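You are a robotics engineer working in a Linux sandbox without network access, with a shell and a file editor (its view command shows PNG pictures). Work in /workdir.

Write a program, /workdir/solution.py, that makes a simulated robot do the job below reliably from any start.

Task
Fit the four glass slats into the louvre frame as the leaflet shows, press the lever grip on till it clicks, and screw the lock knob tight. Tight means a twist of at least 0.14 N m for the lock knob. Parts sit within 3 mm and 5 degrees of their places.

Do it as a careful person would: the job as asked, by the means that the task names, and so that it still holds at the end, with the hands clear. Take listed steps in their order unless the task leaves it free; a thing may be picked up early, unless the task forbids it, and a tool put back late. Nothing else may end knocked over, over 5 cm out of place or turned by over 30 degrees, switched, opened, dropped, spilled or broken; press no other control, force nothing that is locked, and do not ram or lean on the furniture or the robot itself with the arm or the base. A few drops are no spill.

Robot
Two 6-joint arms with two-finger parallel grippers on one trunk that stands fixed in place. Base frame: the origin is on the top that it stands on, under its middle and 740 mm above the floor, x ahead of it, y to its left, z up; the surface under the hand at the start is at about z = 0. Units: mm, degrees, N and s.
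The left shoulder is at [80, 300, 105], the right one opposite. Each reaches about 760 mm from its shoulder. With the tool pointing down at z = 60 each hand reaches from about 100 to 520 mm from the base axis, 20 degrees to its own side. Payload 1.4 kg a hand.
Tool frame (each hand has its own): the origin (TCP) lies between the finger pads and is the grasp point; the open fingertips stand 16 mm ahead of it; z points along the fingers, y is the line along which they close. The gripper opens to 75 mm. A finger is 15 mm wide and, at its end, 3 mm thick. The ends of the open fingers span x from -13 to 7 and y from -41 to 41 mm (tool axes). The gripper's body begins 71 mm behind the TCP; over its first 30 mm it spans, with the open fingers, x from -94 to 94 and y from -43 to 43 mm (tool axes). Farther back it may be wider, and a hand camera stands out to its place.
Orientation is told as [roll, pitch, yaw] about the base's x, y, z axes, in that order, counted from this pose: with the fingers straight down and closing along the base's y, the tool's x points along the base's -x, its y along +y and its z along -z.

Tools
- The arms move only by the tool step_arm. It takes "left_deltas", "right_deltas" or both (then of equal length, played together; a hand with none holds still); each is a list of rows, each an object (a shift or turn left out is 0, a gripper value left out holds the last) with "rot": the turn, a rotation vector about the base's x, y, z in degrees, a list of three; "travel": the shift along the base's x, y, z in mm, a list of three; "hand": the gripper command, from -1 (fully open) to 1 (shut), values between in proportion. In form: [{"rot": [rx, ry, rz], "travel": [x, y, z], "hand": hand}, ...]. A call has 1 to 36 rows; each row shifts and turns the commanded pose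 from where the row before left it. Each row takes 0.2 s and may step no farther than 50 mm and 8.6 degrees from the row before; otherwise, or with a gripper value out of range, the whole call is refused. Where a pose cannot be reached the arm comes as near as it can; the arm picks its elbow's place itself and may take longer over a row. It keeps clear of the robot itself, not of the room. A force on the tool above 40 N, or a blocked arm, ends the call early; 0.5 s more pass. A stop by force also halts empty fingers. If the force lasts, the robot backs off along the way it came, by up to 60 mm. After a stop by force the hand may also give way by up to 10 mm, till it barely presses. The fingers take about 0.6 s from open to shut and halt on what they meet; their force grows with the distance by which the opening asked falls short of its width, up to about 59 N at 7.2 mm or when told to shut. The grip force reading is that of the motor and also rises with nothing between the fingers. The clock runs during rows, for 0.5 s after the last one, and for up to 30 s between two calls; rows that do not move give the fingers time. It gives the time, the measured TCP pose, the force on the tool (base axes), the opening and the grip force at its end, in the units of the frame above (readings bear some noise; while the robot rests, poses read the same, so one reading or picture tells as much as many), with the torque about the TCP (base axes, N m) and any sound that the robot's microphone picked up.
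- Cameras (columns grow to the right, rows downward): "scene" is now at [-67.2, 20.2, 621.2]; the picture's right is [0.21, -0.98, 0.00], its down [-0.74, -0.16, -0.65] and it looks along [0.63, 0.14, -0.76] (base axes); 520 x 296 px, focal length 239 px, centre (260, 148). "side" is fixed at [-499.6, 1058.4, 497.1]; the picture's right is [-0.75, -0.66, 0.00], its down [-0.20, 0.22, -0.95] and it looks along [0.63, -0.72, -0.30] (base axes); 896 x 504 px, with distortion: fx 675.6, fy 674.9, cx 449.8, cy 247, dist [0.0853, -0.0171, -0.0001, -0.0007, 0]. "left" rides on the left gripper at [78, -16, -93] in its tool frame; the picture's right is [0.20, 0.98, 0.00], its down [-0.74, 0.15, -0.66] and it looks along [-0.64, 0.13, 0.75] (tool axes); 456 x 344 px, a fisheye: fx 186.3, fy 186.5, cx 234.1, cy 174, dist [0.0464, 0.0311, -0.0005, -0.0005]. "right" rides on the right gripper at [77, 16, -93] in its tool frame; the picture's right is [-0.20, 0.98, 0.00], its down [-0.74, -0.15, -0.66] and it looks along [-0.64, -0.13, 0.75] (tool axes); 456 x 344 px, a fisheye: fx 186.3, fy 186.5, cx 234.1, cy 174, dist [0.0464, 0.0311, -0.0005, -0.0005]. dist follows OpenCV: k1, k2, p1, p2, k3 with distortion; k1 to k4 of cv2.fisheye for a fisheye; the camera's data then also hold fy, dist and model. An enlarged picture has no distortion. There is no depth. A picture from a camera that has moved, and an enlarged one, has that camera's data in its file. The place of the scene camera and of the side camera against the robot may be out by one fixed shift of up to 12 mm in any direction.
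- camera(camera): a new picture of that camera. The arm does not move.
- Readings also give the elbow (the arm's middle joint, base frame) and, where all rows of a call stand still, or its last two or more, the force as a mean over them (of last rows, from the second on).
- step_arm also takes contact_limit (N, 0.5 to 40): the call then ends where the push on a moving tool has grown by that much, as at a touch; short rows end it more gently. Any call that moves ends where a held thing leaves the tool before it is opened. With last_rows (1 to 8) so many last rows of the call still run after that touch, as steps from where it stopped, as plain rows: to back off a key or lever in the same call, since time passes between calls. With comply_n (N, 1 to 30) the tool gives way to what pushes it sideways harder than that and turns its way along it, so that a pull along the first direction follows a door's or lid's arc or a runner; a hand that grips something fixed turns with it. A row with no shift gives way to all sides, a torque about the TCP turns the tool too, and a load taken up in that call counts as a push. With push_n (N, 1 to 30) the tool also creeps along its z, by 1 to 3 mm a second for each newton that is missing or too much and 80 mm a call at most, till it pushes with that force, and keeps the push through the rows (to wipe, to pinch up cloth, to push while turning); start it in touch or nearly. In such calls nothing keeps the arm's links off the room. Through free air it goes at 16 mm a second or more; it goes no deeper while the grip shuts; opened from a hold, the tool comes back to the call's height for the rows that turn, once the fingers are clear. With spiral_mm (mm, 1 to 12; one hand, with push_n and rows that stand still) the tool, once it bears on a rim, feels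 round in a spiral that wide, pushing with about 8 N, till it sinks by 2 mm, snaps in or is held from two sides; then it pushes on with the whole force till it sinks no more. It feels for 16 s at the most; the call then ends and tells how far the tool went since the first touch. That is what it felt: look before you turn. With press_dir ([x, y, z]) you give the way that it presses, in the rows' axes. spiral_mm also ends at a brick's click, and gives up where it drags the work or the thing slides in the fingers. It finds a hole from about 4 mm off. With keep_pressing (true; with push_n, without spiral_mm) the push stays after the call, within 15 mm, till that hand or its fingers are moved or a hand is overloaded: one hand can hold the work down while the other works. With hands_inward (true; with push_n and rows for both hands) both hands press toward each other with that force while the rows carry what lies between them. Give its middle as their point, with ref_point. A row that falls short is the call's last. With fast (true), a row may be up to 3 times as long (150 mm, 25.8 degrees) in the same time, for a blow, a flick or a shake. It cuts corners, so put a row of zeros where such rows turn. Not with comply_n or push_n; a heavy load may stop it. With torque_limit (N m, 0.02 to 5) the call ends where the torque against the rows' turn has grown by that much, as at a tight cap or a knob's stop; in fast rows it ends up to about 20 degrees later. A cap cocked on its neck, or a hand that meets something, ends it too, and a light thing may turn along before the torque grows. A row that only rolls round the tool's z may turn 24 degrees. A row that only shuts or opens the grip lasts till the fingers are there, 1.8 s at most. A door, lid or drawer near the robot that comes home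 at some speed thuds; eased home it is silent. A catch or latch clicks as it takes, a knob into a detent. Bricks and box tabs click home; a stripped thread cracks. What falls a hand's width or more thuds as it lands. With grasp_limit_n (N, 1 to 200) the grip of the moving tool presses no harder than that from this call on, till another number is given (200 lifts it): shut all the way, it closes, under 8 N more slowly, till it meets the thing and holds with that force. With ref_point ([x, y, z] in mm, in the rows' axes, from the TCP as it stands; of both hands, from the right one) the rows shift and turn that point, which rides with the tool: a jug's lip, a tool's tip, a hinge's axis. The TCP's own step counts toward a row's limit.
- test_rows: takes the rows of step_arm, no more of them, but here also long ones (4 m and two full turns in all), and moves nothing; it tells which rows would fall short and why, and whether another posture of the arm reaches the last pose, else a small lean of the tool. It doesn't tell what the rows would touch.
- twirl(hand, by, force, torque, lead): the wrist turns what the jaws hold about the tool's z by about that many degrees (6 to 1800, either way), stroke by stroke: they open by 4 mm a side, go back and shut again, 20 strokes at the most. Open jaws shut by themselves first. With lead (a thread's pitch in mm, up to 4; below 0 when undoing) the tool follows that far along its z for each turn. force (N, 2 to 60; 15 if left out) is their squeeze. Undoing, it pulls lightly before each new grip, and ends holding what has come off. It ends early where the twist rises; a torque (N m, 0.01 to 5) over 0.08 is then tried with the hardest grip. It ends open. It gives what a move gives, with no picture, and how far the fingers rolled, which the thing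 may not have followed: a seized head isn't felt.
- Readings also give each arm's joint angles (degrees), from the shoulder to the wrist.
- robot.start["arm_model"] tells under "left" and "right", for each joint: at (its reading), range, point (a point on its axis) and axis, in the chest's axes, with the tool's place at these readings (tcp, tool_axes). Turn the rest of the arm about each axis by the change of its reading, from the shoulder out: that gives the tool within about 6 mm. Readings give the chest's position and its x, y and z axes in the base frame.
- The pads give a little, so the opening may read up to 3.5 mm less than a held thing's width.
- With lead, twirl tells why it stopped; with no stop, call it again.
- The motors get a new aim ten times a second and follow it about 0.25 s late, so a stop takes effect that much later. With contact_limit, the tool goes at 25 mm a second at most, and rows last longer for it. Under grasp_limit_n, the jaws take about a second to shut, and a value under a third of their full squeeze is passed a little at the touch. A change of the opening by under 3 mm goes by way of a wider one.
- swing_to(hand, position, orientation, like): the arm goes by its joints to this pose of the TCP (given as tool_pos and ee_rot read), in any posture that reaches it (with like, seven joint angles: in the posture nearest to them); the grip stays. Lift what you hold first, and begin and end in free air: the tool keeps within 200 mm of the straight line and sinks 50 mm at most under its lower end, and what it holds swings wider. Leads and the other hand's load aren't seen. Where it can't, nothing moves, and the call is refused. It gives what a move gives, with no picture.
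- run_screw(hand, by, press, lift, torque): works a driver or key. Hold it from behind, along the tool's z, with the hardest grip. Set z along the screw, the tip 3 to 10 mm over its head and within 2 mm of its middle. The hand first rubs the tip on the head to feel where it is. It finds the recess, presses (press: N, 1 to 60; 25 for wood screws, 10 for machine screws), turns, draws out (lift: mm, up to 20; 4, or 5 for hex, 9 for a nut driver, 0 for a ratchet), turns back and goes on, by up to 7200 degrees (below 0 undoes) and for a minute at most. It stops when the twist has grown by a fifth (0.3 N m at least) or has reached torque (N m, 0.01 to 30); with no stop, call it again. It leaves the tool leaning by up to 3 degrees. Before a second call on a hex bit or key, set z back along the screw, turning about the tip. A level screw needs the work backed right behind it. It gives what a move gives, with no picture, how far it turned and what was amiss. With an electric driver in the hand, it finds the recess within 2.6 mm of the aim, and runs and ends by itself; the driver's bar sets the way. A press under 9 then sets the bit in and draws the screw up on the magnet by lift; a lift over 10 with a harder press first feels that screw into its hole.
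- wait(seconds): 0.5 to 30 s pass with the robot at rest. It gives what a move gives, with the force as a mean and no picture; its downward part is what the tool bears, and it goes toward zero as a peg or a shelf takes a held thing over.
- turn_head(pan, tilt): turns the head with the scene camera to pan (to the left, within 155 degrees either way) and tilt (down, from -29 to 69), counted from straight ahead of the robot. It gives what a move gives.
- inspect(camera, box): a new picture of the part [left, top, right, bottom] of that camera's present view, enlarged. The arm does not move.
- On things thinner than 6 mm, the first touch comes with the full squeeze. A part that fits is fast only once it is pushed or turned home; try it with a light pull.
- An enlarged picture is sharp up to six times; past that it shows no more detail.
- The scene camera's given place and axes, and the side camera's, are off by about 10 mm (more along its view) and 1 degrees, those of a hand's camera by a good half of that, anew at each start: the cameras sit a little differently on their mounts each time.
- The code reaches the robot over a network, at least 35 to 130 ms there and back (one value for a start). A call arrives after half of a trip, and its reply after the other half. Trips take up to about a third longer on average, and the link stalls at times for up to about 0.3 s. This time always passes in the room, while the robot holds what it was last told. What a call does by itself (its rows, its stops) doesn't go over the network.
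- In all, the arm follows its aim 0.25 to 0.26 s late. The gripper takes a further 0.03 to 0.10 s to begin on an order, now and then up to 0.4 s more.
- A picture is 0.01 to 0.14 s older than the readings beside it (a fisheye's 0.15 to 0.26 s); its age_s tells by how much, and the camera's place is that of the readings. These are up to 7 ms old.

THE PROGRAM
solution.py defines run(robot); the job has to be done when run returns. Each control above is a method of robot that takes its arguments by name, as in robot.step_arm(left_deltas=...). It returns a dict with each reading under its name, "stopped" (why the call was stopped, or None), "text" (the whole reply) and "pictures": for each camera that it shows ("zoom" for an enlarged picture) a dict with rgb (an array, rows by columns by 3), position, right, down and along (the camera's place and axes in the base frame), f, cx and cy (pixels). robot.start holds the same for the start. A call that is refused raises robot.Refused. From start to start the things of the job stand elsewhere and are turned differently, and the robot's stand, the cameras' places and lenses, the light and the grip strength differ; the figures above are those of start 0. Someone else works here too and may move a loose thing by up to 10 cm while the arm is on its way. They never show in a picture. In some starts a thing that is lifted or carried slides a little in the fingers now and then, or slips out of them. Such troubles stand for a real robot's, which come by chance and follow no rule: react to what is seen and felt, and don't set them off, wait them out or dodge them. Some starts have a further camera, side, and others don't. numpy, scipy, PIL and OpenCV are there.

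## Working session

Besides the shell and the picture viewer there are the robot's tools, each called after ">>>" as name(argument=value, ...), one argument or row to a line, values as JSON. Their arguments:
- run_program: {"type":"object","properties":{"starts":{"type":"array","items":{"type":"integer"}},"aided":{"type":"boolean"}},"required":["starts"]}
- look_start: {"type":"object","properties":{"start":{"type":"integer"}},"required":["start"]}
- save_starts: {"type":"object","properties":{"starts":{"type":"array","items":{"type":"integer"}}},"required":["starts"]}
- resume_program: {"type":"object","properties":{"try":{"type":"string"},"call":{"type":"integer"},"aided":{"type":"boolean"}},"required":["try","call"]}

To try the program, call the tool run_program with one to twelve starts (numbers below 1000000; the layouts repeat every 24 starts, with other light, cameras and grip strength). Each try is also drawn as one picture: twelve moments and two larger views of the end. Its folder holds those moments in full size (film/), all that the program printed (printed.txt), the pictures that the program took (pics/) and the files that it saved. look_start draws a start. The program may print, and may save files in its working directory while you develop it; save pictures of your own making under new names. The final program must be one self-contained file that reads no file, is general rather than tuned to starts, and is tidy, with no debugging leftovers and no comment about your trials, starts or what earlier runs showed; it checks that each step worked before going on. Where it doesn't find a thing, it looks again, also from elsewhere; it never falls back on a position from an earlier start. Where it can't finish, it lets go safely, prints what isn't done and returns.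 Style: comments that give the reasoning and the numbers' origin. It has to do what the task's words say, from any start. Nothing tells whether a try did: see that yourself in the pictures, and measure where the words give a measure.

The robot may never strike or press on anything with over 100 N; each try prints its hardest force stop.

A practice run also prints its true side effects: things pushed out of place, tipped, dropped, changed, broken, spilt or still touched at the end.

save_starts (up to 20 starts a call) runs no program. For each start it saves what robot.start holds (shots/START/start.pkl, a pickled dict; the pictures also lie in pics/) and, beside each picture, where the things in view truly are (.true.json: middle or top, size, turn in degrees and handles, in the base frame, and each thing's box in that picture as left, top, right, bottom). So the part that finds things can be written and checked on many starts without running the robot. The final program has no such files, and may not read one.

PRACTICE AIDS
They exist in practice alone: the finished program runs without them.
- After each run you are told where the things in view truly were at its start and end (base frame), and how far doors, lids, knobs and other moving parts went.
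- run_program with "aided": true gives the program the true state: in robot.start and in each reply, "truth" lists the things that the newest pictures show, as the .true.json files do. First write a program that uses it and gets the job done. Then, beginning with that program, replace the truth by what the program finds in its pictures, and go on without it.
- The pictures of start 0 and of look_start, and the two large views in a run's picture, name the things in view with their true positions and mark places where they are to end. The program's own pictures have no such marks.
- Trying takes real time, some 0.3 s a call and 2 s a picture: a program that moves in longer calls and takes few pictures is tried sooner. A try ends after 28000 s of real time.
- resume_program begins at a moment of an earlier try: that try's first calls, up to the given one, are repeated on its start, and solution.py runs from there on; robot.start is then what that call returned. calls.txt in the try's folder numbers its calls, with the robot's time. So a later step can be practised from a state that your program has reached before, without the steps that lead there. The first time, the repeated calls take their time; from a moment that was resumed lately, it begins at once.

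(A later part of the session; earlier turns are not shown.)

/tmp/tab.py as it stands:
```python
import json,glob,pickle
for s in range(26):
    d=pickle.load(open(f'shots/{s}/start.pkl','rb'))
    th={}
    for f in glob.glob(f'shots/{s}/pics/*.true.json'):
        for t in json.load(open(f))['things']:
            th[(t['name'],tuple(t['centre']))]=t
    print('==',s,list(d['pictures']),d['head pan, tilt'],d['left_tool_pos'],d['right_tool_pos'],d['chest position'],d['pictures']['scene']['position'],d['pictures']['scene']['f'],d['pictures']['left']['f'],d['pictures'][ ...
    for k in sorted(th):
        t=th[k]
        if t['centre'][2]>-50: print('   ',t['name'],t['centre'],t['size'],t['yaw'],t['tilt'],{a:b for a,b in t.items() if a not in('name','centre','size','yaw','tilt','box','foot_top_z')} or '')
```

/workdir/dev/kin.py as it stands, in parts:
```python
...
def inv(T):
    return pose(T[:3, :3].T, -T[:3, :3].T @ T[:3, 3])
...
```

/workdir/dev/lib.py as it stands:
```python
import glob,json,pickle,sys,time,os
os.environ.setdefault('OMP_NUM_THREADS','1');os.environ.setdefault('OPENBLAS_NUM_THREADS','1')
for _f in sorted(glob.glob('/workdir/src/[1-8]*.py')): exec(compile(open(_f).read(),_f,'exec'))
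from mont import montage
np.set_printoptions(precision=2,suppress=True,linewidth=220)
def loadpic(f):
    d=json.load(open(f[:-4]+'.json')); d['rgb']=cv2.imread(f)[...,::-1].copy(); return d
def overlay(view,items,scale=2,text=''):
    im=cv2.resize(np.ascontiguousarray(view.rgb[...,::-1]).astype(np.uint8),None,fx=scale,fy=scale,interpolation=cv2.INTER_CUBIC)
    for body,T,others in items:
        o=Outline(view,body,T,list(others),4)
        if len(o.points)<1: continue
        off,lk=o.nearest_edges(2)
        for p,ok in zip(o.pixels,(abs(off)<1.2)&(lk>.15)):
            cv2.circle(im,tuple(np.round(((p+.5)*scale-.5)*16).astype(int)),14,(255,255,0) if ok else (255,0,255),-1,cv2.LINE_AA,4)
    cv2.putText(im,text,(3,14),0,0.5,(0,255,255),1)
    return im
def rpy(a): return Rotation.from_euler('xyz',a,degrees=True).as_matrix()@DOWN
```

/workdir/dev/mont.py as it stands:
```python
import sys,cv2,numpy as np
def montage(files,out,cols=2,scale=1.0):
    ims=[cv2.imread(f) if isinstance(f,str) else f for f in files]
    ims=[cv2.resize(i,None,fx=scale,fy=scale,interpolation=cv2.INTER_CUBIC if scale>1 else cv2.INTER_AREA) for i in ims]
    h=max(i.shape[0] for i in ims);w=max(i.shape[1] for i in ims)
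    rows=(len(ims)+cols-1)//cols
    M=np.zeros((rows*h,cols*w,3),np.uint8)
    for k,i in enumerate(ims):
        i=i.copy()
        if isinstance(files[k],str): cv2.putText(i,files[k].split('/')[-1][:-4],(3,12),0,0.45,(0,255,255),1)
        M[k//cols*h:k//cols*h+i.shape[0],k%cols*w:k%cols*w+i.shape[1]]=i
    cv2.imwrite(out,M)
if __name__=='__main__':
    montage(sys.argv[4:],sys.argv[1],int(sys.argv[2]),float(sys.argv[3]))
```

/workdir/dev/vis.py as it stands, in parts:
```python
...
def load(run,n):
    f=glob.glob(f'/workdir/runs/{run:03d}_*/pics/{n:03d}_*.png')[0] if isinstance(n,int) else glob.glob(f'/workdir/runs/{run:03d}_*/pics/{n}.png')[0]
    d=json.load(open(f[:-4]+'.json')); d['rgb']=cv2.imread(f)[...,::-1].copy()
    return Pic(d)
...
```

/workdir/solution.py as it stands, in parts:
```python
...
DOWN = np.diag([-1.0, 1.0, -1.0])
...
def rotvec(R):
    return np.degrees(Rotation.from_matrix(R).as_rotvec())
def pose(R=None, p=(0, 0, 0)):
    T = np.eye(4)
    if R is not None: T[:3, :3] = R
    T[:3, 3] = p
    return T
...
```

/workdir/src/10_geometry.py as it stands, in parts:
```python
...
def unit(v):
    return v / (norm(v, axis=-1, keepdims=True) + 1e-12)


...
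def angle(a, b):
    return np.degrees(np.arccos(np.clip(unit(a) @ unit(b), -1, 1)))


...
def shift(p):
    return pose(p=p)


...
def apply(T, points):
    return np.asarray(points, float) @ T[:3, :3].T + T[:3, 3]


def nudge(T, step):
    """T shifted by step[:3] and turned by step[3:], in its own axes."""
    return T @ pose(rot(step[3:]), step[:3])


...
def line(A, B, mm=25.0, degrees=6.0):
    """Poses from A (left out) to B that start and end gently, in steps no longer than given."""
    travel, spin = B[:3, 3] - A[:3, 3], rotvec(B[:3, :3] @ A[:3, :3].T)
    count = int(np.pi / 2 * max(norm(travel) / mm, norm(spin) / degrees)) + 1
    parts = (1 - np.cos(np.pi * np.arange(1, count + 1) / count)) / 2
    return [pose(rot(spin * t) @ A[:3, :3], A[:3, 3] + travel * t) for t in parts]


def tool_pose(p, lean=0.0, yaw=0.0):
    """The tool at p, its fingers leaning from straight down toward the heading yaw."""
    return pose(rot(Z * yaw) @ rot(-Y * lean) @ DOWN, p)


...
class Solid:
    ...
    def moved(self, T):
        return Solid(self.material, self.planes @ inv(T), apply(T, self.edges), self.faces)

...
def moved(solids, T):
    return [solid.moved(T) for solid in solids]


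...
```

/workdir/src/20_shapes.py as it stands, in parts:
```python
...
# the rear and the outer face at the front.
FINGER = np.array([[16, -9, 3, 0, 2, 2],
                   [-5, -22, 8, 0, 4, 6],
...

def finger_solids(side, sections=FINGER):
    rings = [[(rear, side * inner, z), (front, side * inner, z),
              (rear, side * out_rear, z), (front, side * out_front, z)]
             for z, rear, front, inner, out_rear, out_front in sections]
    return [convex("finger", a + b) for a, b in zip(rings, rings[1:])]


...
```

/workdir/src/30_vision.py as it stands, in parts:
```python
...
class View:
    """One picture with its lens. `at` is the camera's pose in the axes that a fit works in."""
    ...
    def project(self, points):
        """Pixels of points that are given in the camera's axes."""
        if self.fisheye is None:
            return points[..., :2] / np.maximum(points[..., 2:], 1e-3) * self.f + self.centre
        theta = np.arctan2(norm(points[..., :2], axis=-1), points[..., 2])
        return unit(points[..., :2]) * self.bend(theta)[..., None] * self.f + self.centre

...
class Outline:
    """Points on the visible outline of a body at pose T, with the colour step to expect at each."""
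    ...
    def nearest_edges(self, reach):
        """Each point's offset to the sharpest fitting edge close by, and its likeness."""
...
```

View /tmp/a.png

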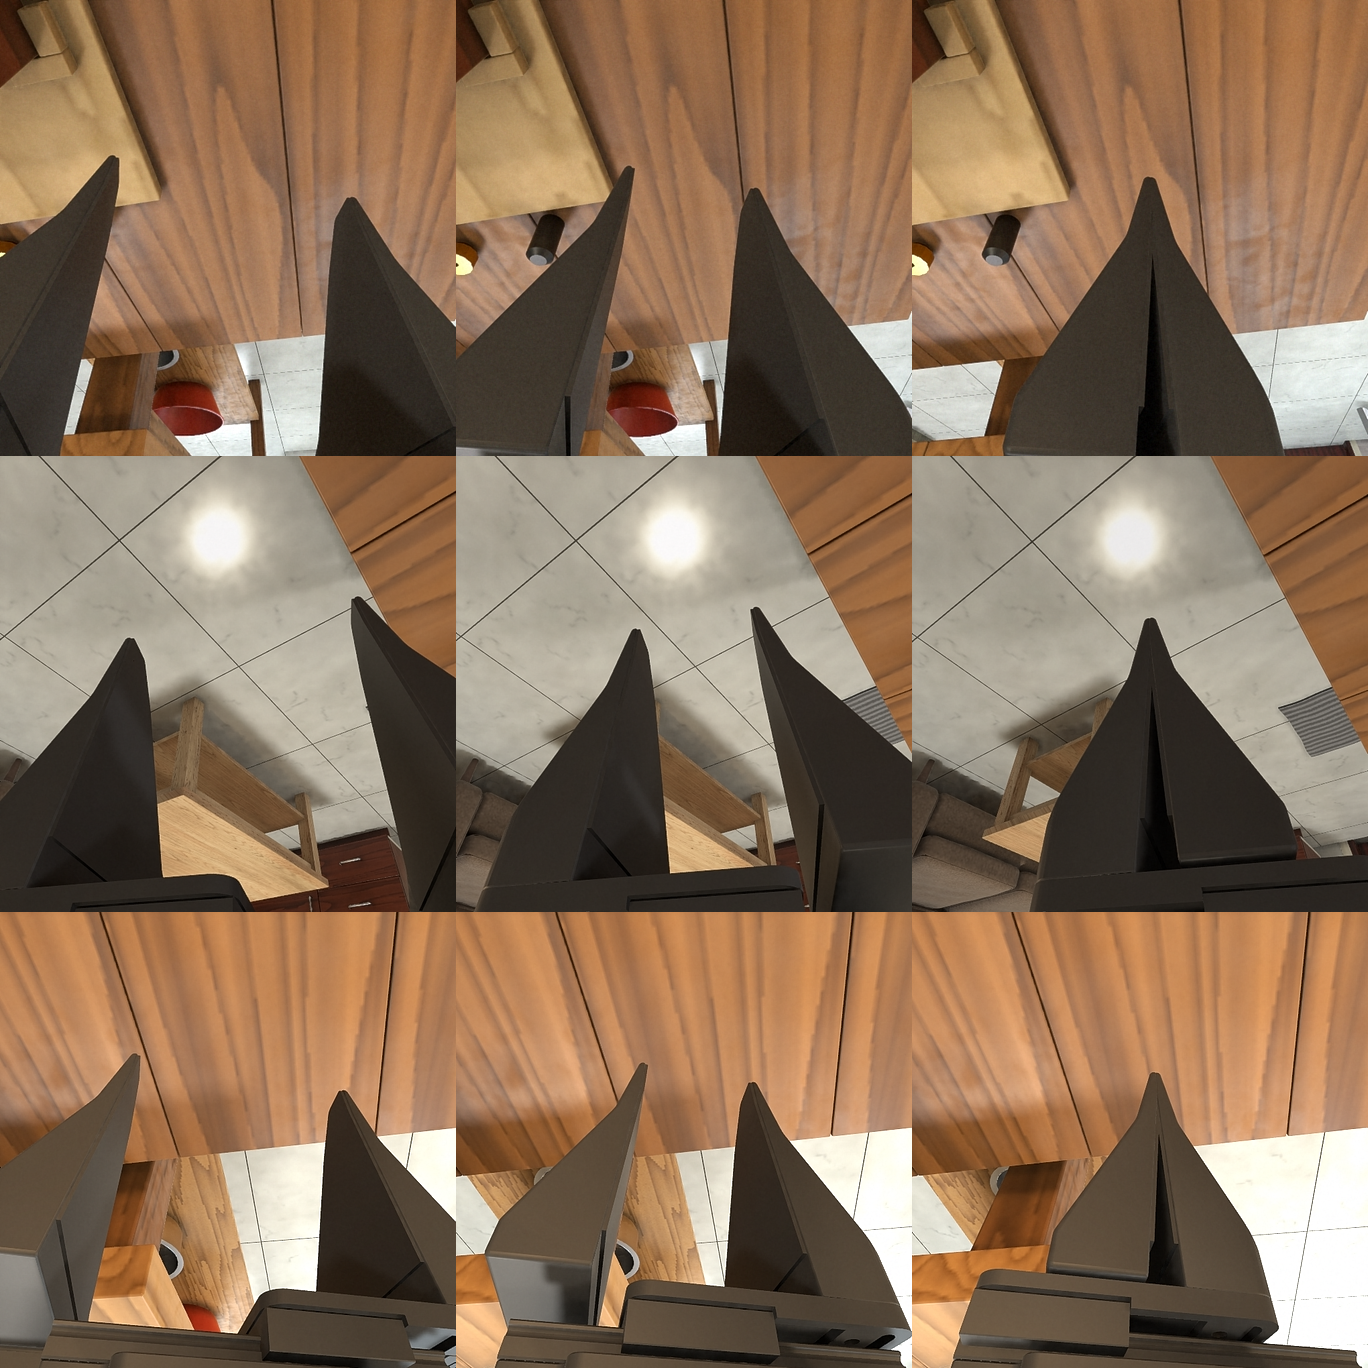

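```bash
cat > /workdir/dev/fitfinger.py <<'E'
import sys; sys.path.insert(0,'/workdir/dev')
from lib import *
S=pickle.load(open('/workdir/dev/fingersets.pkl','rb'))
sets=[]
for h,M,vs in S:
    L=[]
    for w,d in vs:
        v=View.__new__(View);v.__dict__.update(d);v.at=np.eye(4);L.append((w,v))
    sets.append((h,M,L))
sec=np.array([[16,-7,1,0,1.6,1.6],[4,-17,3,0,2,3],[-12,-26,5,0,2.5,5],[-32,-38,8,1,4,12],[-52,-50,11,2.5,6,20]],float)
sec0=sec.copy()
def verts(sec,side,w):
    return np.array([[(rear, side*(inner+w/2), z), (front, side*(inner+w/2), z),(rear, side*(o1+w/2), z), (front, side*(o2+w/2), z)] for z,rear,front,inner,o1,o2 in sec]).reshape(-1,3)
def body(sec,w): return [s.moved(shift(Y*side*w/2)) for side in(-1,1) for s in finger_solids(side,sec)]
n=len(sec)*4
E=np.array([(a,b) for a in range(n) for b in range(a+1,n) if b//4-a//4<=1])
mounts=np.zeros((len(sets),6))
# tips first: the highest dark pixel near each predicted tip
for k,(h,M,L) in enumerate(sets):
    P=[];U=[]
    for w,v in L:
        for side in(-1,1):
            p=np.array([1,side*(w/2+(.8 if w else 0)),16]);u=v.project(apply(inv(M),p));x,y=u.astype(int)
            g=cv2.GaussianBlur(v.rgb[...,0],(0,0),1)[y-25:y+45,x-28:x+28]
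            th,m=cv2.threshold(g.astype(np.uint8),0,1,cv2.THRESH_BINARY_INV+cv2.THRESH_OTSU)
            nn,lab,st,_=cv2.connectedComponentsWithStats(m);j=1+st[1:,4].argmax();ys,xs=np.nonzero(lab==j);t=ys<=ys.min()+1
            P.append(p);U.append([xs[t].mean()+x-28,ys.min()+y-25-.5])
    r=least_squares(lambda m:np.r_[(v.project(apply(inv(nudge(M,m)),P))-U).ravel(),m/[3,3,7,.5,.5,.5]],np.zeros(6),loss='soft_l1')
    mounts[k]=r.x;print(k,h,r.x,abs(r.fun[:12]).max())
for it,reach in enumerate((16,12,10,8,6,4,3,2,2)):
    obs=[]
    for k,(h,M,L) in enumerate(sets):
        for w,v in L:
            v.at=nudge(M,mounts[k]);o=Outline(v,body(sec,w),np.eye(4),[PALM],4)
            off,lk=o.nearest_edges(reach);ok=(lk>.4)&(o.points[:,2]>sec[-1,0]+1)
            for side in(-1,1):
                m=ok&(np.sign(o.points[:,1])==side)
                if not m.any(): continue
                V=verts(sec,side,w);a,b=V[E[:,0]],V[E[:,1]];p=o.points[m][:,None]
                t=np.clip(((p-a)*(b-a)).sum(-1)/((b-a)**2).sum(-1),0,1);d=norm(a+t[...,None]*(b-a)-p,axis=-1);j=d.argmin(1)
                obs.append((k,v,w,side,E[j],t[np.arange(len(j)),j],o.pixels[m]+off[m,None]*o.normals[m],o.normals[m]))
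    sg=np.tile([3,5,5,.5,.5,5],(len(sec),1)).astype(float);sg[0,0]=.05;sg[:3,3]=.02
    def res(x):
        s=x[:sec.size].reshape(sec.shape);ms=x[sec.size:].reshape(-1,6);C=[inv(nudge(sets[k][1],m)) for k,m in enumerate(ms)];R=[]
        VV={(side,w):verts(s,side,w) for side in(-1,1) for w in(75,37.5,0)}
        for k,v,w,side,e,t,u,nn in obs:
            V=VV[side,w];p=V[e[:,0]]*(1-t[:,None])+V[e[:,1]]*t[:,None]
            R.append(((v.project(apply(C[k],p))-u)*nn).sum(1))
        R=np.concatenate(R);c=.25*reach
        return np.r_[.5*np.sign(R)*c*np.sqrt(np.log1p((R/c)**2)),((s-sec0)/sg).ravel(),(ms/[3,3,7,.5,.5,.5]).ravel()]
    r=least_squares(res,np.r_[sec.ravel(),mounts.ravel()],max_nfev=6)
    sec=r.x[:sec.size].reshape(sec.shape);mounts=r.x[sec.size:].reshape(-1,6)
    print(reach,len(r.fun),np.median(abs(r.fun))*2)
print(sec);print(mounts);print(mounts.mean(0),mounts.std(0))
pickle.dump((sec,mounts),open('/tmp/fing.pkl','wb'))
ims=[]
for k in(0,1,8):
    h,M,L=sets[k]
    for w,v in L:
        v.at=nudge(M,mounts[k]);ims.append(overlay(v,[(body(sec,w),np.eye(4),[PALM])],1))
montage(ims,'/tmp/a.png',3)
E
cd /workdir/dev && time python3 fitfinger.py
```

```text
0 left [-1.98 -0.74 20.71  0.05 -0.12 -0.13] 24.722908406522578
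1 right [-3.49  3.01 15.56 -0.1  -0.21  0.44] 2.3726814963412153
2 left [ 3.25  7.28  5.95 -0.19  0.12  0.03] 1.5158065568469965
3 right [ 2.89  4.67  5.34 -0.14  0.64 -0.09] 37.513357443647436
4 left [ 4.1  -2.02 -1.12  0.1   0.2   0.08] 1.8621590644979449
5 right [ 1.08  1.54  4.07 -0.08 -0.    0.19] 1.3219131572371339
6 left [-2.14  1.77 14.09 -0.09 -0.24  0.09] 17.523392214874548
7 right [ 0.08  6.07 13.45 -0.15  0.01  0.2 ] 1.721171672714263
8 left [-3.79  5.44  4.91 -0.16 -0.17 -0.17] 38.71683487524646
9 right [ 0.9   2.79 -5.02 -0.08  0.04  0.8 ] 1.124151453523666
10 left [ 1.47  0.74  3.15 -0.05 -0.17  0.39] 22.992961399328067
11 right [ 0.11  4.18  8.05 -0.16  0.01  0.06] 1.6087687476641008
12 left [ 2.79  3.72  4.67 -0.12  0.15 -0.26] 1.8571415482783777
13 right [ 4.7   0.3  11.92  0.03  0.15  0.66] 1.8982442798462102
14 left [ 3.43  1.16 10.09 -0.04 -0.37  0.36] 19.693716587734457
15 right [-0.3   2.5  14.77 -0.12 -0.43  0.65] 32.866125957507535
16 6794 0.75314591910555
12 7117 0.7409665136843295
10 6898 0.7094922294609357
8 6880 0.6694941750829606
6 6834 0.6129354334004866
4 6802 0.5345449710736379
3 6750 0.45425711797505075
2 6493 0.369395548196489
2 6454 0.36886488134897377
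[[ 16.    -5.56   5.34   0.01   1.6    2.81]
 [  3.52 -16.9    6.98   0.     1.88   3.66]
 [-12.87 -28.33   7.26   0.01   2.5    6.33]
 [-21.97 -39.54   7.56   1.51   4.     9.78]
 [-48.95 -60.64   9.37   2.4    6.    20.22]]
[[ -0.07  -3.93  15.35   0.1   -0.84  -0.24]
 [ -4.52  -0.26   9.8   -0.23  -0.09   0.39]
 [  5.19   3.9   -0.21  -0.33  -0.41   0.04]
 [  2.14   1.48  -1.39  -0.21   0.88  -0.16]
 [  5.13  -4.77  -7.42   0.17   0.09   0.12]
 [  0.36  -1.36  -2.31  -0.08   0.05  -0.03]
 [ -0.59   0.31   8.57   0.56  -0.71  -0.08]
 [ -1.45   3.24   7.23  -0.16   0.38   0.25]
 [ -1.13   3.41  -1.35   0.18  -1.07  -0.19]
 [ -1.08   0.34 -11.76   0.08   0.53   0.83]
 [  3.12  -1.45  -7.93   0.21  -0.52  -0.28]
 [ -1.88   2.17   1.71   0.17   0.58   0.02]
 [  4.69   1.69  -1.57   0.18  -0.37  -0.22]
 [  1.77  -2.15   5.37   0.24   1.18   0.55]
 [  4.06  -1.79   0.75  -0.12  -0.19  -0.06]
 [ -3.36   0.73  10.55   0.57   0.29   0.57]]
[ 0.77  0.1   1.59  0.08 -0.01  0.09] [2.96 2.47 7.2  0.25 0.61 0.32]
real	0m33.642s
user	0m32.941s
sys	0m0.312s
```

View /tmp/a.png

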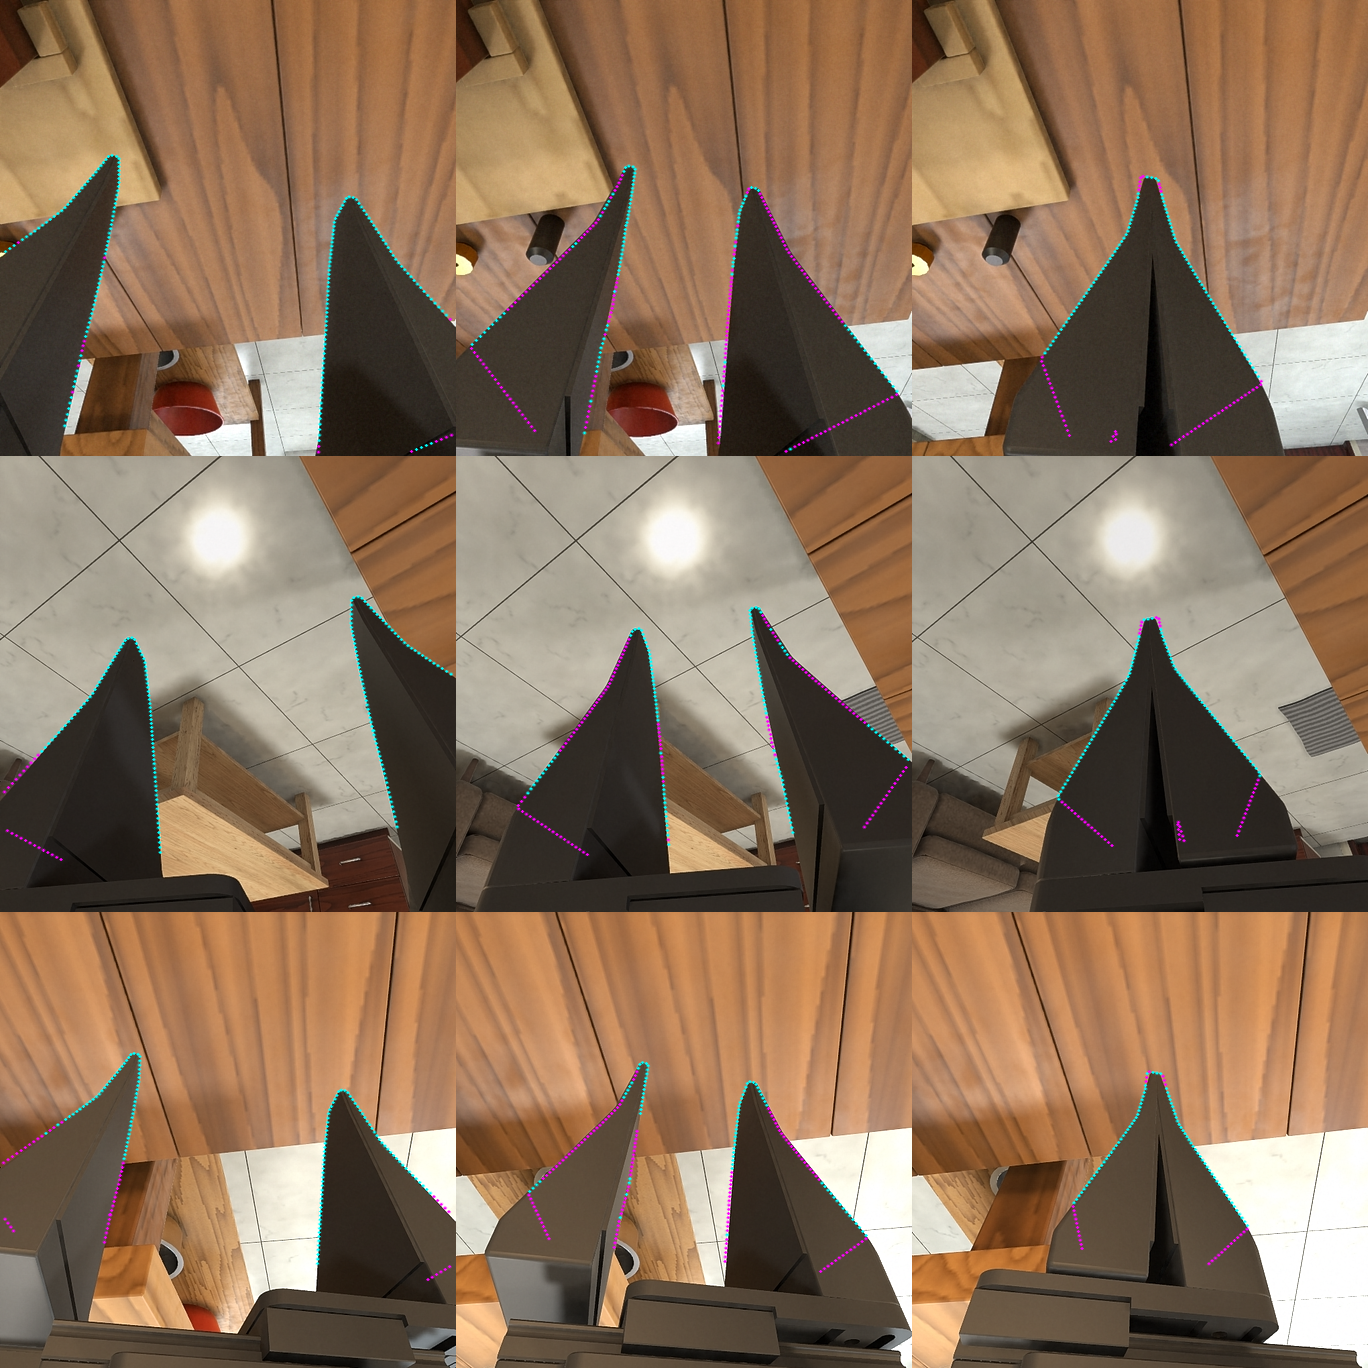

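```bash
cd /workdir/dev && python3 - <<'E'
s=open('fitfinger.py').read()
s=s.replace("sec=np.array([[16,-7,1,0,1.6,1.6],[4,-17,3,0,2,3],[-12,-26,5,0,2.5,5],[-32,-38,8,1,4,12],[-52,-50,11,2.5,6,20]],float)","sec=np.array([[16,-5,5,0,1.6,2.4],[4,-17,7,0,2,3.6],[-13,-28,7,0,2.5,6.3],[-58,-65,9.5,2.5,6,23.5]],float);dw={75:0,37.5:-.6,0:0}")
s=s.replace("body(sec,w),","body(sec,w+dw[w]),").replace("V=verts(sec,side,w);","V=verts(sec,side,w+dw[w]);")
s=s.replace("s=x[:sec.size]","d={75:0,37.5:x[-2],0:x[-1]};x=x[:-2];s=x[:sec.size]").replace("verts(s,side,w) for","verts(s,side,w+d[w]) for")
s=s.replace("mounts.ravel()],max_nfev=6)","mounts.ravel(),dw[37.5],dw[0]],max_nfev=6);dw[37.5],dw[0]=r.x[-2:];r.x=r.x[:-2]")
s=s.replace("(16,12,10,8,6,4,3,2,2)","(20,12,10,8,6,4,4,4,3,3,3,3,2,2,2,2,2,2)").replace("print(sec);","print(sec,dw);").replace("p=np.array([1,side","p=np.array([5,side")
open('fitfinger.py','w').write(s)
E
python3 fitfinger.py | tail -26; cat /tmp/t2.py | head -60; python3 - <<'E'
import pickle,glob
for f in sorted(glob.glob('/workdir/runs/009*/log.pkl')):
    d=pickle.load(open(f,'rb'));print(f,[x[1] for x in d['fing']])
E
```

```text
2 7026 0.10826019832284356
2 7020 0.10887298281046481
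2 7025 0.10888449329499322
2 7019 0.10878969127425443
2 7034 0.10899747069922013
[[ 16.    -5.18   5.52  -0.01   1.6    2.65]
 [  7.78 -13.55   5.65  -0.01   2.     4.11]
 [-11.6  -27.48   5.95   0.02   2.5    7.38]
 [-51.78 -68.46   6.15   3.9    6.    24.06]] {75: 0, 37.5: np.float64(0.6808726944850699), 0: np.float64(-1.8113726377173829)}
[[ -1.24  -4.71  15.37  -0.24  -0.33  -0.13]
 [ -3.68  -0.59   9.63  -0.37  -0.44   0.29]
 [  4.5    3.71  -0.56  -0.43  -0.14   0.19]
 [  3.61   1.09  -1.43  -0.35   0.31  -0.29]
 [  4.19  -5.61  -7.68  -0.12   0.46   0.26]
 [  1.87  -1.76  -2.36  -0.2   -0.54  -0.13]
 [ -2.01   0.38   8.47   0.66  -0.11   0.02]
 [ -0.34   3.23   7.11  -0.15  -0.07   0.15]
 [ -2.46   3.31  -1.6    0.16  -0.56  -0.  ]
 [  0.25   0.07 -12.     0.01   0.07   0.89]
 [  1.97  -1.87  -8.18   0.1   -0.1   -0.24]
 [ -0.67   2.28   1.55   0.28   0.1   -0.06]
 [  3.69   1.78  -1.77   0.28   0.04  -0.09]
 [  3.18  -2.66   5.4    0.05   0.61   0.47]
 [  3.11  -2.19   0.51  -0.26   0.18   0.04]
 [ -2.84   0.29  10.42   0.44   0.06   0.47]]
[ 0.82 -0.2   1.43 -0.01 -0.03  0.12] [2.68 2.7  7.26 0.3  0.32 0.3 ]
import sys; sys.path.insert(0,'/workdir/dev')
from lib import *
from kin import Chain
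cams=pickle.load(open('/tmp/cams.pkl','rb'))
for f in cams:
  d=pickle.load(open(f,'rb'));F=shift(d['F'])
  for h in ('left',):
    c=Chain(d['start']['arm_model'][h],np.array(d['start']['chest position']))
    O=[]
    for (hh,q,T,q0,r,pic),(cam,sup,doubt) in zip(d['obs'],cams[f]):
        if hh!=h or sup<.75: continue
        q=c.ik(T,q);_,P,A=c.fk(q)
        com=apply(T,[-35,0,-115]);tau=np.cross(com-P,-Z).__mul__(A).sum(1)/100
        O.append((q,tau,np.sign(q-q0),F@cam,inv(T)@View(pic).told))
    print(f,'mount sd',np.std([o[4][:3,3] for o in O],0),np.mean([o[4][:3,3] for o in O],0));M=O[0][4]
    for name,use in(('off',[]),('off+sag',[0]),('sag+dir',[0,1]),('sag+sgn',[0,2]),('all',[0,1,2])):
        def res(x):
            out=[]
            for q,tau,dr,cam,_ in O:
                feats=[tau,dr,np.tanh(tau/.05)]
                e=x[:6]+sum(x[12+6*k:18+6*k]*feats[k] for k in use)
                out+=list(step_between(c.fk(q+e)[0]@nudge(M,x[6:12]),cam)/spread(.5,.1))
            return np.r_[out,x/np.r_[[2]*6,[4]*3,[.5]*3,[.5]*18]]
        r=least_squares(res,np.zeros(30));e=r.fun[:6*len(O)].reshape(-1,6)*spread(.5,.1)
        print(' ',name,e.std(0),*( ['\n    off',r.x[:6],'mount',r.x[6:12],'\n    sag',r.x[12:18],'dir',r.x[18:24],'sgn',r.x[24:]] if name=='all' else []))
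/workdir/runs/009_start10/log.pkl [74.9, 38.1, 0.0, 74.9, 38.1, 0.0]
/workdir/runs/009_start14/log.pkl [75.0, 38.1, 0.0, 75.0, 38.1, 0.0]
/workdir/runs/009_start2/log.pkl [74.9, 37.8, 0.0, 74.9, 37.8, 0.0]
```

View /tmp/a.png

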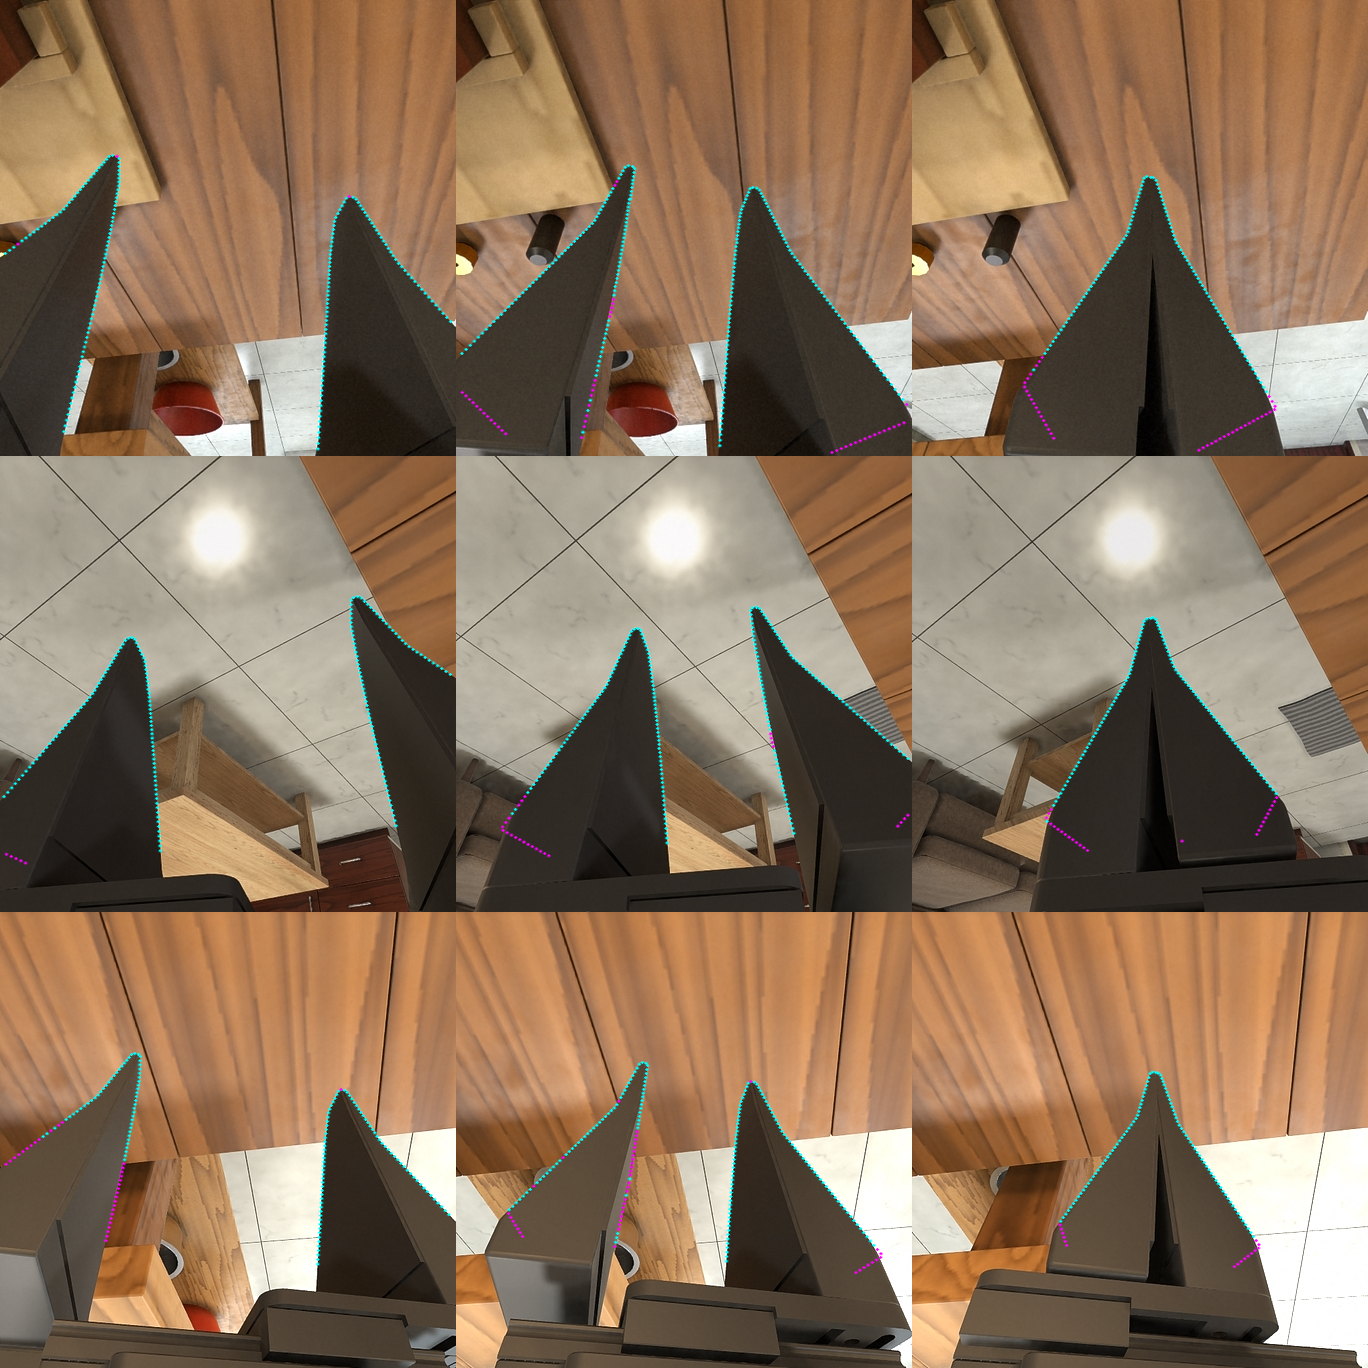

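```bash
cd /workdir/dev && sed -i "s/if name=='all'/if name in('all','off')/" /tmp/t2.py && python3 /tmp/t2.py; cat /tmp/t1.py; python3 /tmp/tab.py | head -30; python3 - <<'E'
import pickle
d=pickle.load(open('/workdir/shots/0/start.pkl','rb'));print(d.keys());print(d['arm_model'])
E
```

```text
/workdir/runs/009_start10/log.pkl mount sd [0.2  0.25 0.15] [ 77.46 -16.84 -93.01]
  off [0.61 0.36 0.59 0.12 0.13 0.08] 
    off [ 0.89 -0.35  0.62 -0.24  2.31 -1.28] mount [-2.72 -4.1  12.63 -0.24 -0.4  -0.14] 
    sag [0. 0. 0. 0. 0. 0.] dir [0. 0. 0. 0. 0. 0.] sgn [0. 0. 0. 0. 0. 0.]
  off+sag [0.62 0.37 0.57 0.12 0.12 0.08]
  sag+dir [0.39 0.38 0.58 0.11 0.07 0.06]
  sag+sgn [0.62 0.37 0.58 0.12 0.12 0.08]
  all [0.39 0.38 0.58 0.11 0.07 0.06] 
    off [ 0.95 -0.2   0.16 -0.16  2.28 -1.28] mount [-2.52 -4.91 12.8  -0.33 -0.39 -0.14] 
    sag [ 0.   -0.    0.07  0.34  0.14 -0.  ] dir [-0.15  0.   -0.03 -0.02 -0.1  -0.07] sgn [-0.   -0.01  0.01 -0.01 -0.02 -0.02]
/workdir/runs/009_start14/log.pkl mount sd [0.17 0.18 0.19] [ 77.33 -15.74 -92.93]
  off [1.45 0.87 0.83 0.12 0.19 0.12] 
    off [-0.79  0.79  0.4   1.66 -0.3  -1.16] mount [ 1.7   7.01 -0.02 -0.75 -0.06 -0.05] 
    sag [0. 0. 0. 0. 0. 0.] dir [0. 0. 0. 0. 0. 0.] sgn [0. 0. 0. 0. 0. 0.]
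  off+sag [1.43 0.76 0.8  0.11 0.19 0.12]
  sag+dir [1.19 0.68 0.8  0.1  0.15 0.12]
  sag+sgn [1.41 0.76 0.79 0.11 0.18 0.1 ]
  all [1.14 0.68 0.8  0.11 0.13 0.11] 
    off [-0.69  1.13 -2.38  2.26 -0.29 -1.12] mount [ 2.19  5.01  1.03 -1.16 -0.1  -0.11] 
    sag [ 0.   -0.03  0.76 -0.1  -0.04  0.01] dir [-0.21 -0.09 -0.06 -0.05 -0.07 -0.04] sgn [ 0.    0.07 -0.15  0.16  0.29  0.19]
/workdir/runs/009_start2/log.pkl mount sd [0.16 0.24 0.16] [ 77.2  -16.28 -92.89]
  off [0.6  0.65 0.54 0.08 0.12 0.13] 
    off [-0.73 -0.28  1.46 -0.52 -1.29  0.83] mount [  2.98  -1.52 -10.91  -0.41   0.52   0.28] 
    sag [0. 0. 0. 0. 0. 0.] dir [0. 0. 0. 0. 0. 0.] sgn [0. 0. 0. 0. 0. 0.]
  off+sag [0.61 0.61 0.54 0.07 0.12 0.11]
  sag+dir [0.37 0.58 0.36 0.06 0.07 0.1 ]
  sag+sgn [0.6  0.62 0.54 0.07 0.11 0.09]
  all [0.33 0.59 0.36 0.06 0.05 0.08] 
    off [-0.69 -0.16  0.23  0.02 -1.24  0.82] mount [  3.1   -3.28 -10.    -0.6    0.47   0.24] 
    sag [0.   0.03 0.23 0.01 0.03 0.02] dir [-0.17 -0.02  0.01 -0.04 -0.07 -0.04] sgn [ 0.   -0.01  0.01  0.    0.13  0.44]
import sys; sys.path.insert(0,'/workdir/dev')
from lib import *
out={}
for f in sorted(glob.glob('/workdir/runs/009*/log.pkl')):
    d=pickle.load(open(f,'rb'));F=shift(d['F']);ims=[];res=[];t=time.time()
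    for h,q,T,q0,r,pic in d['obs']:
        v=View(pic);cam=inv(F)@v.told
        # body expressed in the guessed camera's axes so that turns are about the camera
        hand=moved(fingers(r[h+'_width'])+[PALM],inv(v.told)@T)
        fit=Fit([v],moved(FRAME+FITTINGS*0,inv(cam)),np.eye(4),spread(5,2.5),hand+moved([TABLE],inv(cam)))
        cam2=cam@inv(fit.T)
        fit=Fit([v],moved(FRAME,inv(cam2)),np.eye(4),spread(3,1),hand+moved([TABLE]+FITTINGS+[SLAT[0].moved(shift([0,y,62])) for y in RACK],inv(cam2)))
        cam3=cam2@inv(fit.T);res.append((cam3,fit.support,fit.doubt))
        if 'start2/' in f or fit.support<.7: print(h,cam3[:3,3]-cam[:3,3],rotvec(cam3[:3,:3]@cam[:3,:3].T),'%.2f'%fit.support,fit.count,fit.doubt,'%.2f'%norm(fit.T[:3,3]))
        ims.append(overlay(v,[(fit.body,fit.T,fit.others)],1.3))
    out[f]=res;print(time.time()-t)
pickle.dump(out,open('/tmp/cams.pkl','wb'))
montage(ims[::4],'/tmp/a.png',3)
dict_keys(['stopped', 'text', 'time', 'left_tool_pos', 'left_ee_rot', 'left_ft_force', 'left_moment', 'left_width', 'left_grip_force', 'left_joint angles', 'left_elbow', 'right_tool_pos', 'right_ee_rot', 'right_ft_force', 'right_moment', 'right_width', 'right_grip_force', 'right_joint angles', 'right_elbow', 'chest position', 'chest axes', 'head pan, tilt', 'pictures', 'arm_model'])
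{'left': {'at': [0.5, 25.04, 0.0, 78.5, 77.0, 89.38, 0.79], 'range': [[-148.0, 173.0], [-88.0, 118.0], [0.0, 0.0], [2.0, 175.0], [-88.0, 88.0], [2.0, 178.0], [-118.0, 118.0]], 'point': [[60.0, 300.0, -40.9], [80.0, 299.8, 0.0], [80.0, 299.8, 0.0], [191.7, 298.8, 239.2], [444.0, 296.6, 240.2], [482.8, 296.3, 165.8], [442.9, 296.3, 130.9]], 'axis': [[0.0, 0.0, -1.0], [0.0087, 1.0, 0.0], [0.0, 0.0, 0.0], [0.0087, 1.0, 0.0], [0.0087, 1.0, 0.0], [0.9999, -0.0087, -0.0095], [0.0096, 0.0108, 0.9999]], 'slides': [False, False, False, False, False, False, False], 'tcp': [397.7, 294.6, 0.3], 'tool_axes': [[-0.9999, -0.0051, 0.0097], [-0.0052, 0.9999, -0.0107], [-0.0096, -0.0108, -0.9999]]}, 'right': {'at': [0.42, 25.62, 0.0, 73.54, 81.59, 89.46, 0.76], 'range': [[-148.0, 173.0], [-88.0, 118.0], [0.0, 0.0], [2.0, 175.0], [-88.0, 88.0], [2.0, 178.0], [-118.0, 118.0]], 'point': [[60.0, -300.0, -40.9], [80.0, -299.8, 0.0], [80.0, -299.8, 0.0], [194.1, -299.0, 238.1], [445.6, -297.2, 258.3], [484.1, -296.9, 183.8], [444.1, -296.9, 149.1]], 'axis': [[0.0, 0.0, 1.0], [-0.0073, 1.0, 0.0], [0.0, 0.0, 0.0], [-0.0073, 1.0, 0.0], [-0.0073, 1.0, 0.0], [-0.9999, -0.0073, 0.013], [-0.0131, 0.0094, -0.9999]], 'slides': [False, False, False, False, False, False, False], 'tcp': [398.4, -295.4, 18.6], 'tool_axes': [[-0.9999, 0.0059, 0.0131], [0.006, 0.9999, 0.0093], [-0.0131, 0.0094, -0.9999]]}}Traceback (most recent call last):
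  File "/tmp/tab.py", line 3, in <module>
    d=pickle.load(open(f'shots/{s}/start.pkl','rb'))
                  ~~~~^^^^^^^^^^^^^^^^^^^^^^^^^^^^^
FileNotFoundError: [Errno 2] No such file or directory: 'shots/0/start.pkl'
```

```bash
cd /workdir && df -h . | tail -1 && python3 - <<'E'
s=open('src/20_shapes.py').read()
a=s.index("FINGER = np.array");b=s.index("def finger_solids")
s=s[:a]+"""FINGER = [(16.0, -5.2, 5.5, 0.0, 1.6, 2.65),
          (7.8, -13.55, 5.65, 0.0, 2.0, 4.1),
          (-11.6, -27.5, 5.95, 0.0, 2.5, 7.4),
          (-51.8, -68.5, 6.15, 3.9, 6.0, 24.05)]


"""+s[b:]
open('src/20_shapes.py','w').write(s)
E
cat > src/40_chain.py <<'E'
# ---------------------------------------------------------------- arms

class Chain:
    """Kinematics of one arm in base axes, for many postures at once."""

    USED = [0, 1, 3, 4, 5, 6]  # the third of the seven readings belongs to no joint

    def __init__(self, model, chest):
        self.at, span, self.points, axes = (np.array(model[key], float)[self.USED]
                                            for key in ("at", "range", "point", "axis"))
        self.points, self.axes = self.points + chest, unit(axes)
        self.low, self.high = span.T
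        self.home = pose(Rotation.from_matrix(np.transpose(model["tool_axes"])).as_matrix(),
                         np.add(model["tcp"], chest))
        self.crosses = np.cross(np.eye(3), self.axes[:, None])
        # The elbow's range ends, for planning, where the arm is straight.
        self.low[2] = self.at[2] - angle(*np.diff(self.points[1:4], axis=0))

    def forward(self, q):
        """Tool poses, and their change (mm and degrees, base axes) for a degree of each joint."""
        turns = np.radians(q - self.at)[..., None, None]
        T = np.tile(np.eye(4), np.shape(q)[:-1] + (1, 1))
        link, points, axes = T.copy(), [], []
        for k, (point, axis, cross) in enumerate(zip(self.points, self.axes, self.crosses)):
            points.append(T[..., :3, :3] @ point + T[..., :3, 3])
            axes.append(T[..., :3, :3] @ axis)
            R = np.eye(3) + np.sin(turns[..., k, :, :]) * cross + (1 - np.cos(turns[..., k, :, :])) * (cross @ cross)
            link[..., :3, :3], link[..., :3, 3] = R, point - R @ point
            T = T @ link
        T = T @ self.home
        points, axes = np.stack(points, -2), np.stack(axes, -2)
        travel = np.radians(np.cross(axes, T[..., None, :3, 3] - points))
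        return T, np.concatenate([travel, axes], -1).swapaxes(-1, -2)

    def inverse(self, goals):
        """Elbow-up joint angles for a list of tool poses; NaN where there are none."""
        goals = np.reshape(goals, (-1, 4, 4))
        wrist = goals[:, :3] @ inv(self.home) @ np.r_[self.points[5], 1] - self.points[0]
        heading = np.degrees(np.arctan2(wrist[:, 1], wrist[:, 0]))
        twist = (np.degrees(np.arctan2(-goals[:, 0, 1], goals[:, 1, 1])) - heading + 180) % 360 - 180
        q = np.tile([0.0, 20, 90, 50, 90, 0], (len(goals), 1))
        q[:, 0], q[:, 5] = heading * self.axes[0, 2], -twist * (self.axes[5] @ self.home[:3, 2])
        scale = np.array([1, 1, 1, 3, 3, 3])  # a degree counts as 3 mm
        open_ = np.arange(len(goals))
        for _ in range(25):
            T, slopes = self.forward(q[open_])
            miss = scale * np.c_[goals[open_, :3, 3] - T[:, :3, 3],
                                 rotvec(goals[open_, :3, :3] @ T[:, :3, :3].swapaxes(1, 2))]
            far = norm(miss, axis=1) > 0.01
            open_, miss, slopes = open_[far], miss[far], scale[:, None] * slopes[far]
            if not far.any():
                break
            step = np.linalg.solve(slopes.swapaxes(1, 2) @ slopes + 1e-3 * np.eye(6),
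                                   slopes.swapaxes(1, 2) @ miss[..., None])[..., 0]
            q[open_] += step * np.minimum(1, 25 / abs(step).max(1, keepdims=True))
            q[:, 2] = np.maximum(q[:, 2], self.low[2] + 2)
        q[open_] = np.nan
        return q

    def margin(self, q):
        """Degrees left to the nearest end of a joint's range."""
        return np.nan_to_num(np.minimum(q - self.low, self.high - q), nan=-99).min(-1)


E
cat > dev/exp4.py <<'E'
import pickle
def rpy(a): return Rotation.from_euler('xyz',a,degrees=True).as_matrix()@DOWN
LOG=[]
class A:
    def __init__(s,robot,h):
        s.robot=robot;s.h=h;s.c=Chain(robot.start['arm_model'][h],np.array(robot.start['chest position']));s.take(robot.start);s.cmd=s.T.copy();s.tag=''
    def take(s,r):
        s.r=r;s.T=pose(rpy(r[s.h+'_ee_rot']),r[s.h+'_tool_pos']);s.qr=np.array(r[s.h+'_joint angles'])[Chain.USED];s.q=s.c.inverse(s.T)[0]
    def play(s,Ts,**k):
        rows=[]
        for T in Ts:
            rows.append({'travel':(T[:3,3]-s.cmd[:3,3]).tolist(),'rot':rotvec(T[:3,:3]@s.cmd[:3,:3].T).tolist()});s.cmd=T
        for i in range(0,len(rows),36):
            s.take(s.robot.step_arm(**{s.h+'_deltas':rows[i:i+36]},**k))
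            if s.r['stopped'] or 'reach' in s.r['text']: print('!!',s.r['stopped'],[l for l in s.r['text'].split('\n') if 'reach' in l])
        LOG.append((s.tag,s.c.inverse(s.cmd)[0],s.q,s.qr,s.r))
    def go(s,G): s.play(line(s.cmd,G))
def run(robot):
    rng=np.random.default_rng(0)
    a=A(robot,'left');a.go(tool_pose([*a.T[:2,3],185],20))
    for k,G in enumerate([tool_pose([350,200,200],25),tool_pose([180,520,100],0,50),tool_pose([320,-20,200],35),tool_pose([230,300,160],15)]):
        a.tag='go';a.go(tool_pose([*a.T[:2,3],200],35));a.go(tool_pose([*G[:2,3],200],35));a.go(G);q0=a.c.inverse(G)[0];qc=q0
        for t in range(8):
            a.tag=f'big{k}';q=q0+rng.choice([-1,1],6)*rng.uniform(1.2,2,6);n=(3,8)[t%2]
            a.play(list(a.c.forward(qc+(q-qc)*((1-np.cos(np.pi*np.arange(1,n+1)/n))/2)[:,None])[0]));qc=q
            a.tag=f'rest{k}';a.play([a.cmd]*3)
        a.tag='go';a.go(G)
        for d in list(np.arange(0,1.3,.15))+list(np.arange(1.2,-1.3,-.15))+list(np.arange(-1.2,.7,.15)):
            a.tag=f'ramp{k}';a.play([a.c.forward(q0+d*np.array([1,1,-1,1,1,1]))[0]])
    pickle.dump((robot.start['arm_model'],LOG),open('log.pkl','wb'))
E
cat src/10*.py src/40*.py dev/exp4.py > solution.py
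cat > /tmp/k.py <<'E'
import sys; sys.path.insert(0,'/workdir/dev')
from lib import *
d=pickle.load(open('/workdir/shots/0/start.pkl','rb'))
rng=np.random.default_rng(0)
for h in('left','right'):
    c=Chain(d['arm_model'][h],np.array(d['chest position']))
    q=rng.uniform([-80,-40,25,-40,30,-110],[80,70,150,85,150,110],(2000,6));T=c.forward(q)[0];ok=(T[:,2,2]<-.4)&(T[:,2,3]>0)&(norm(T[:,:2,3]-T[:,:2,2]*166-c.points[0,:2],axis=1)>100)
    t=time.time();r=c.inverse(T[ok]);print(time.time()-t,ok.sum(),(abs(r-q[ok]).max(1)<.1).mean(),np.isnan(r[:,0]).mean())
    t=time.time();c.inverse(T[ok][:1]);print(time.time()-t)
E
python3 /tmp/k.py
```

```text
/dev/vda        252G  1.8G   80G   3% /
0.024005651473999023 578 1.0 0.0
0.0025322437286376953
0.024988651275634766 582 1.0 0.0
0.0023789405822753906
```

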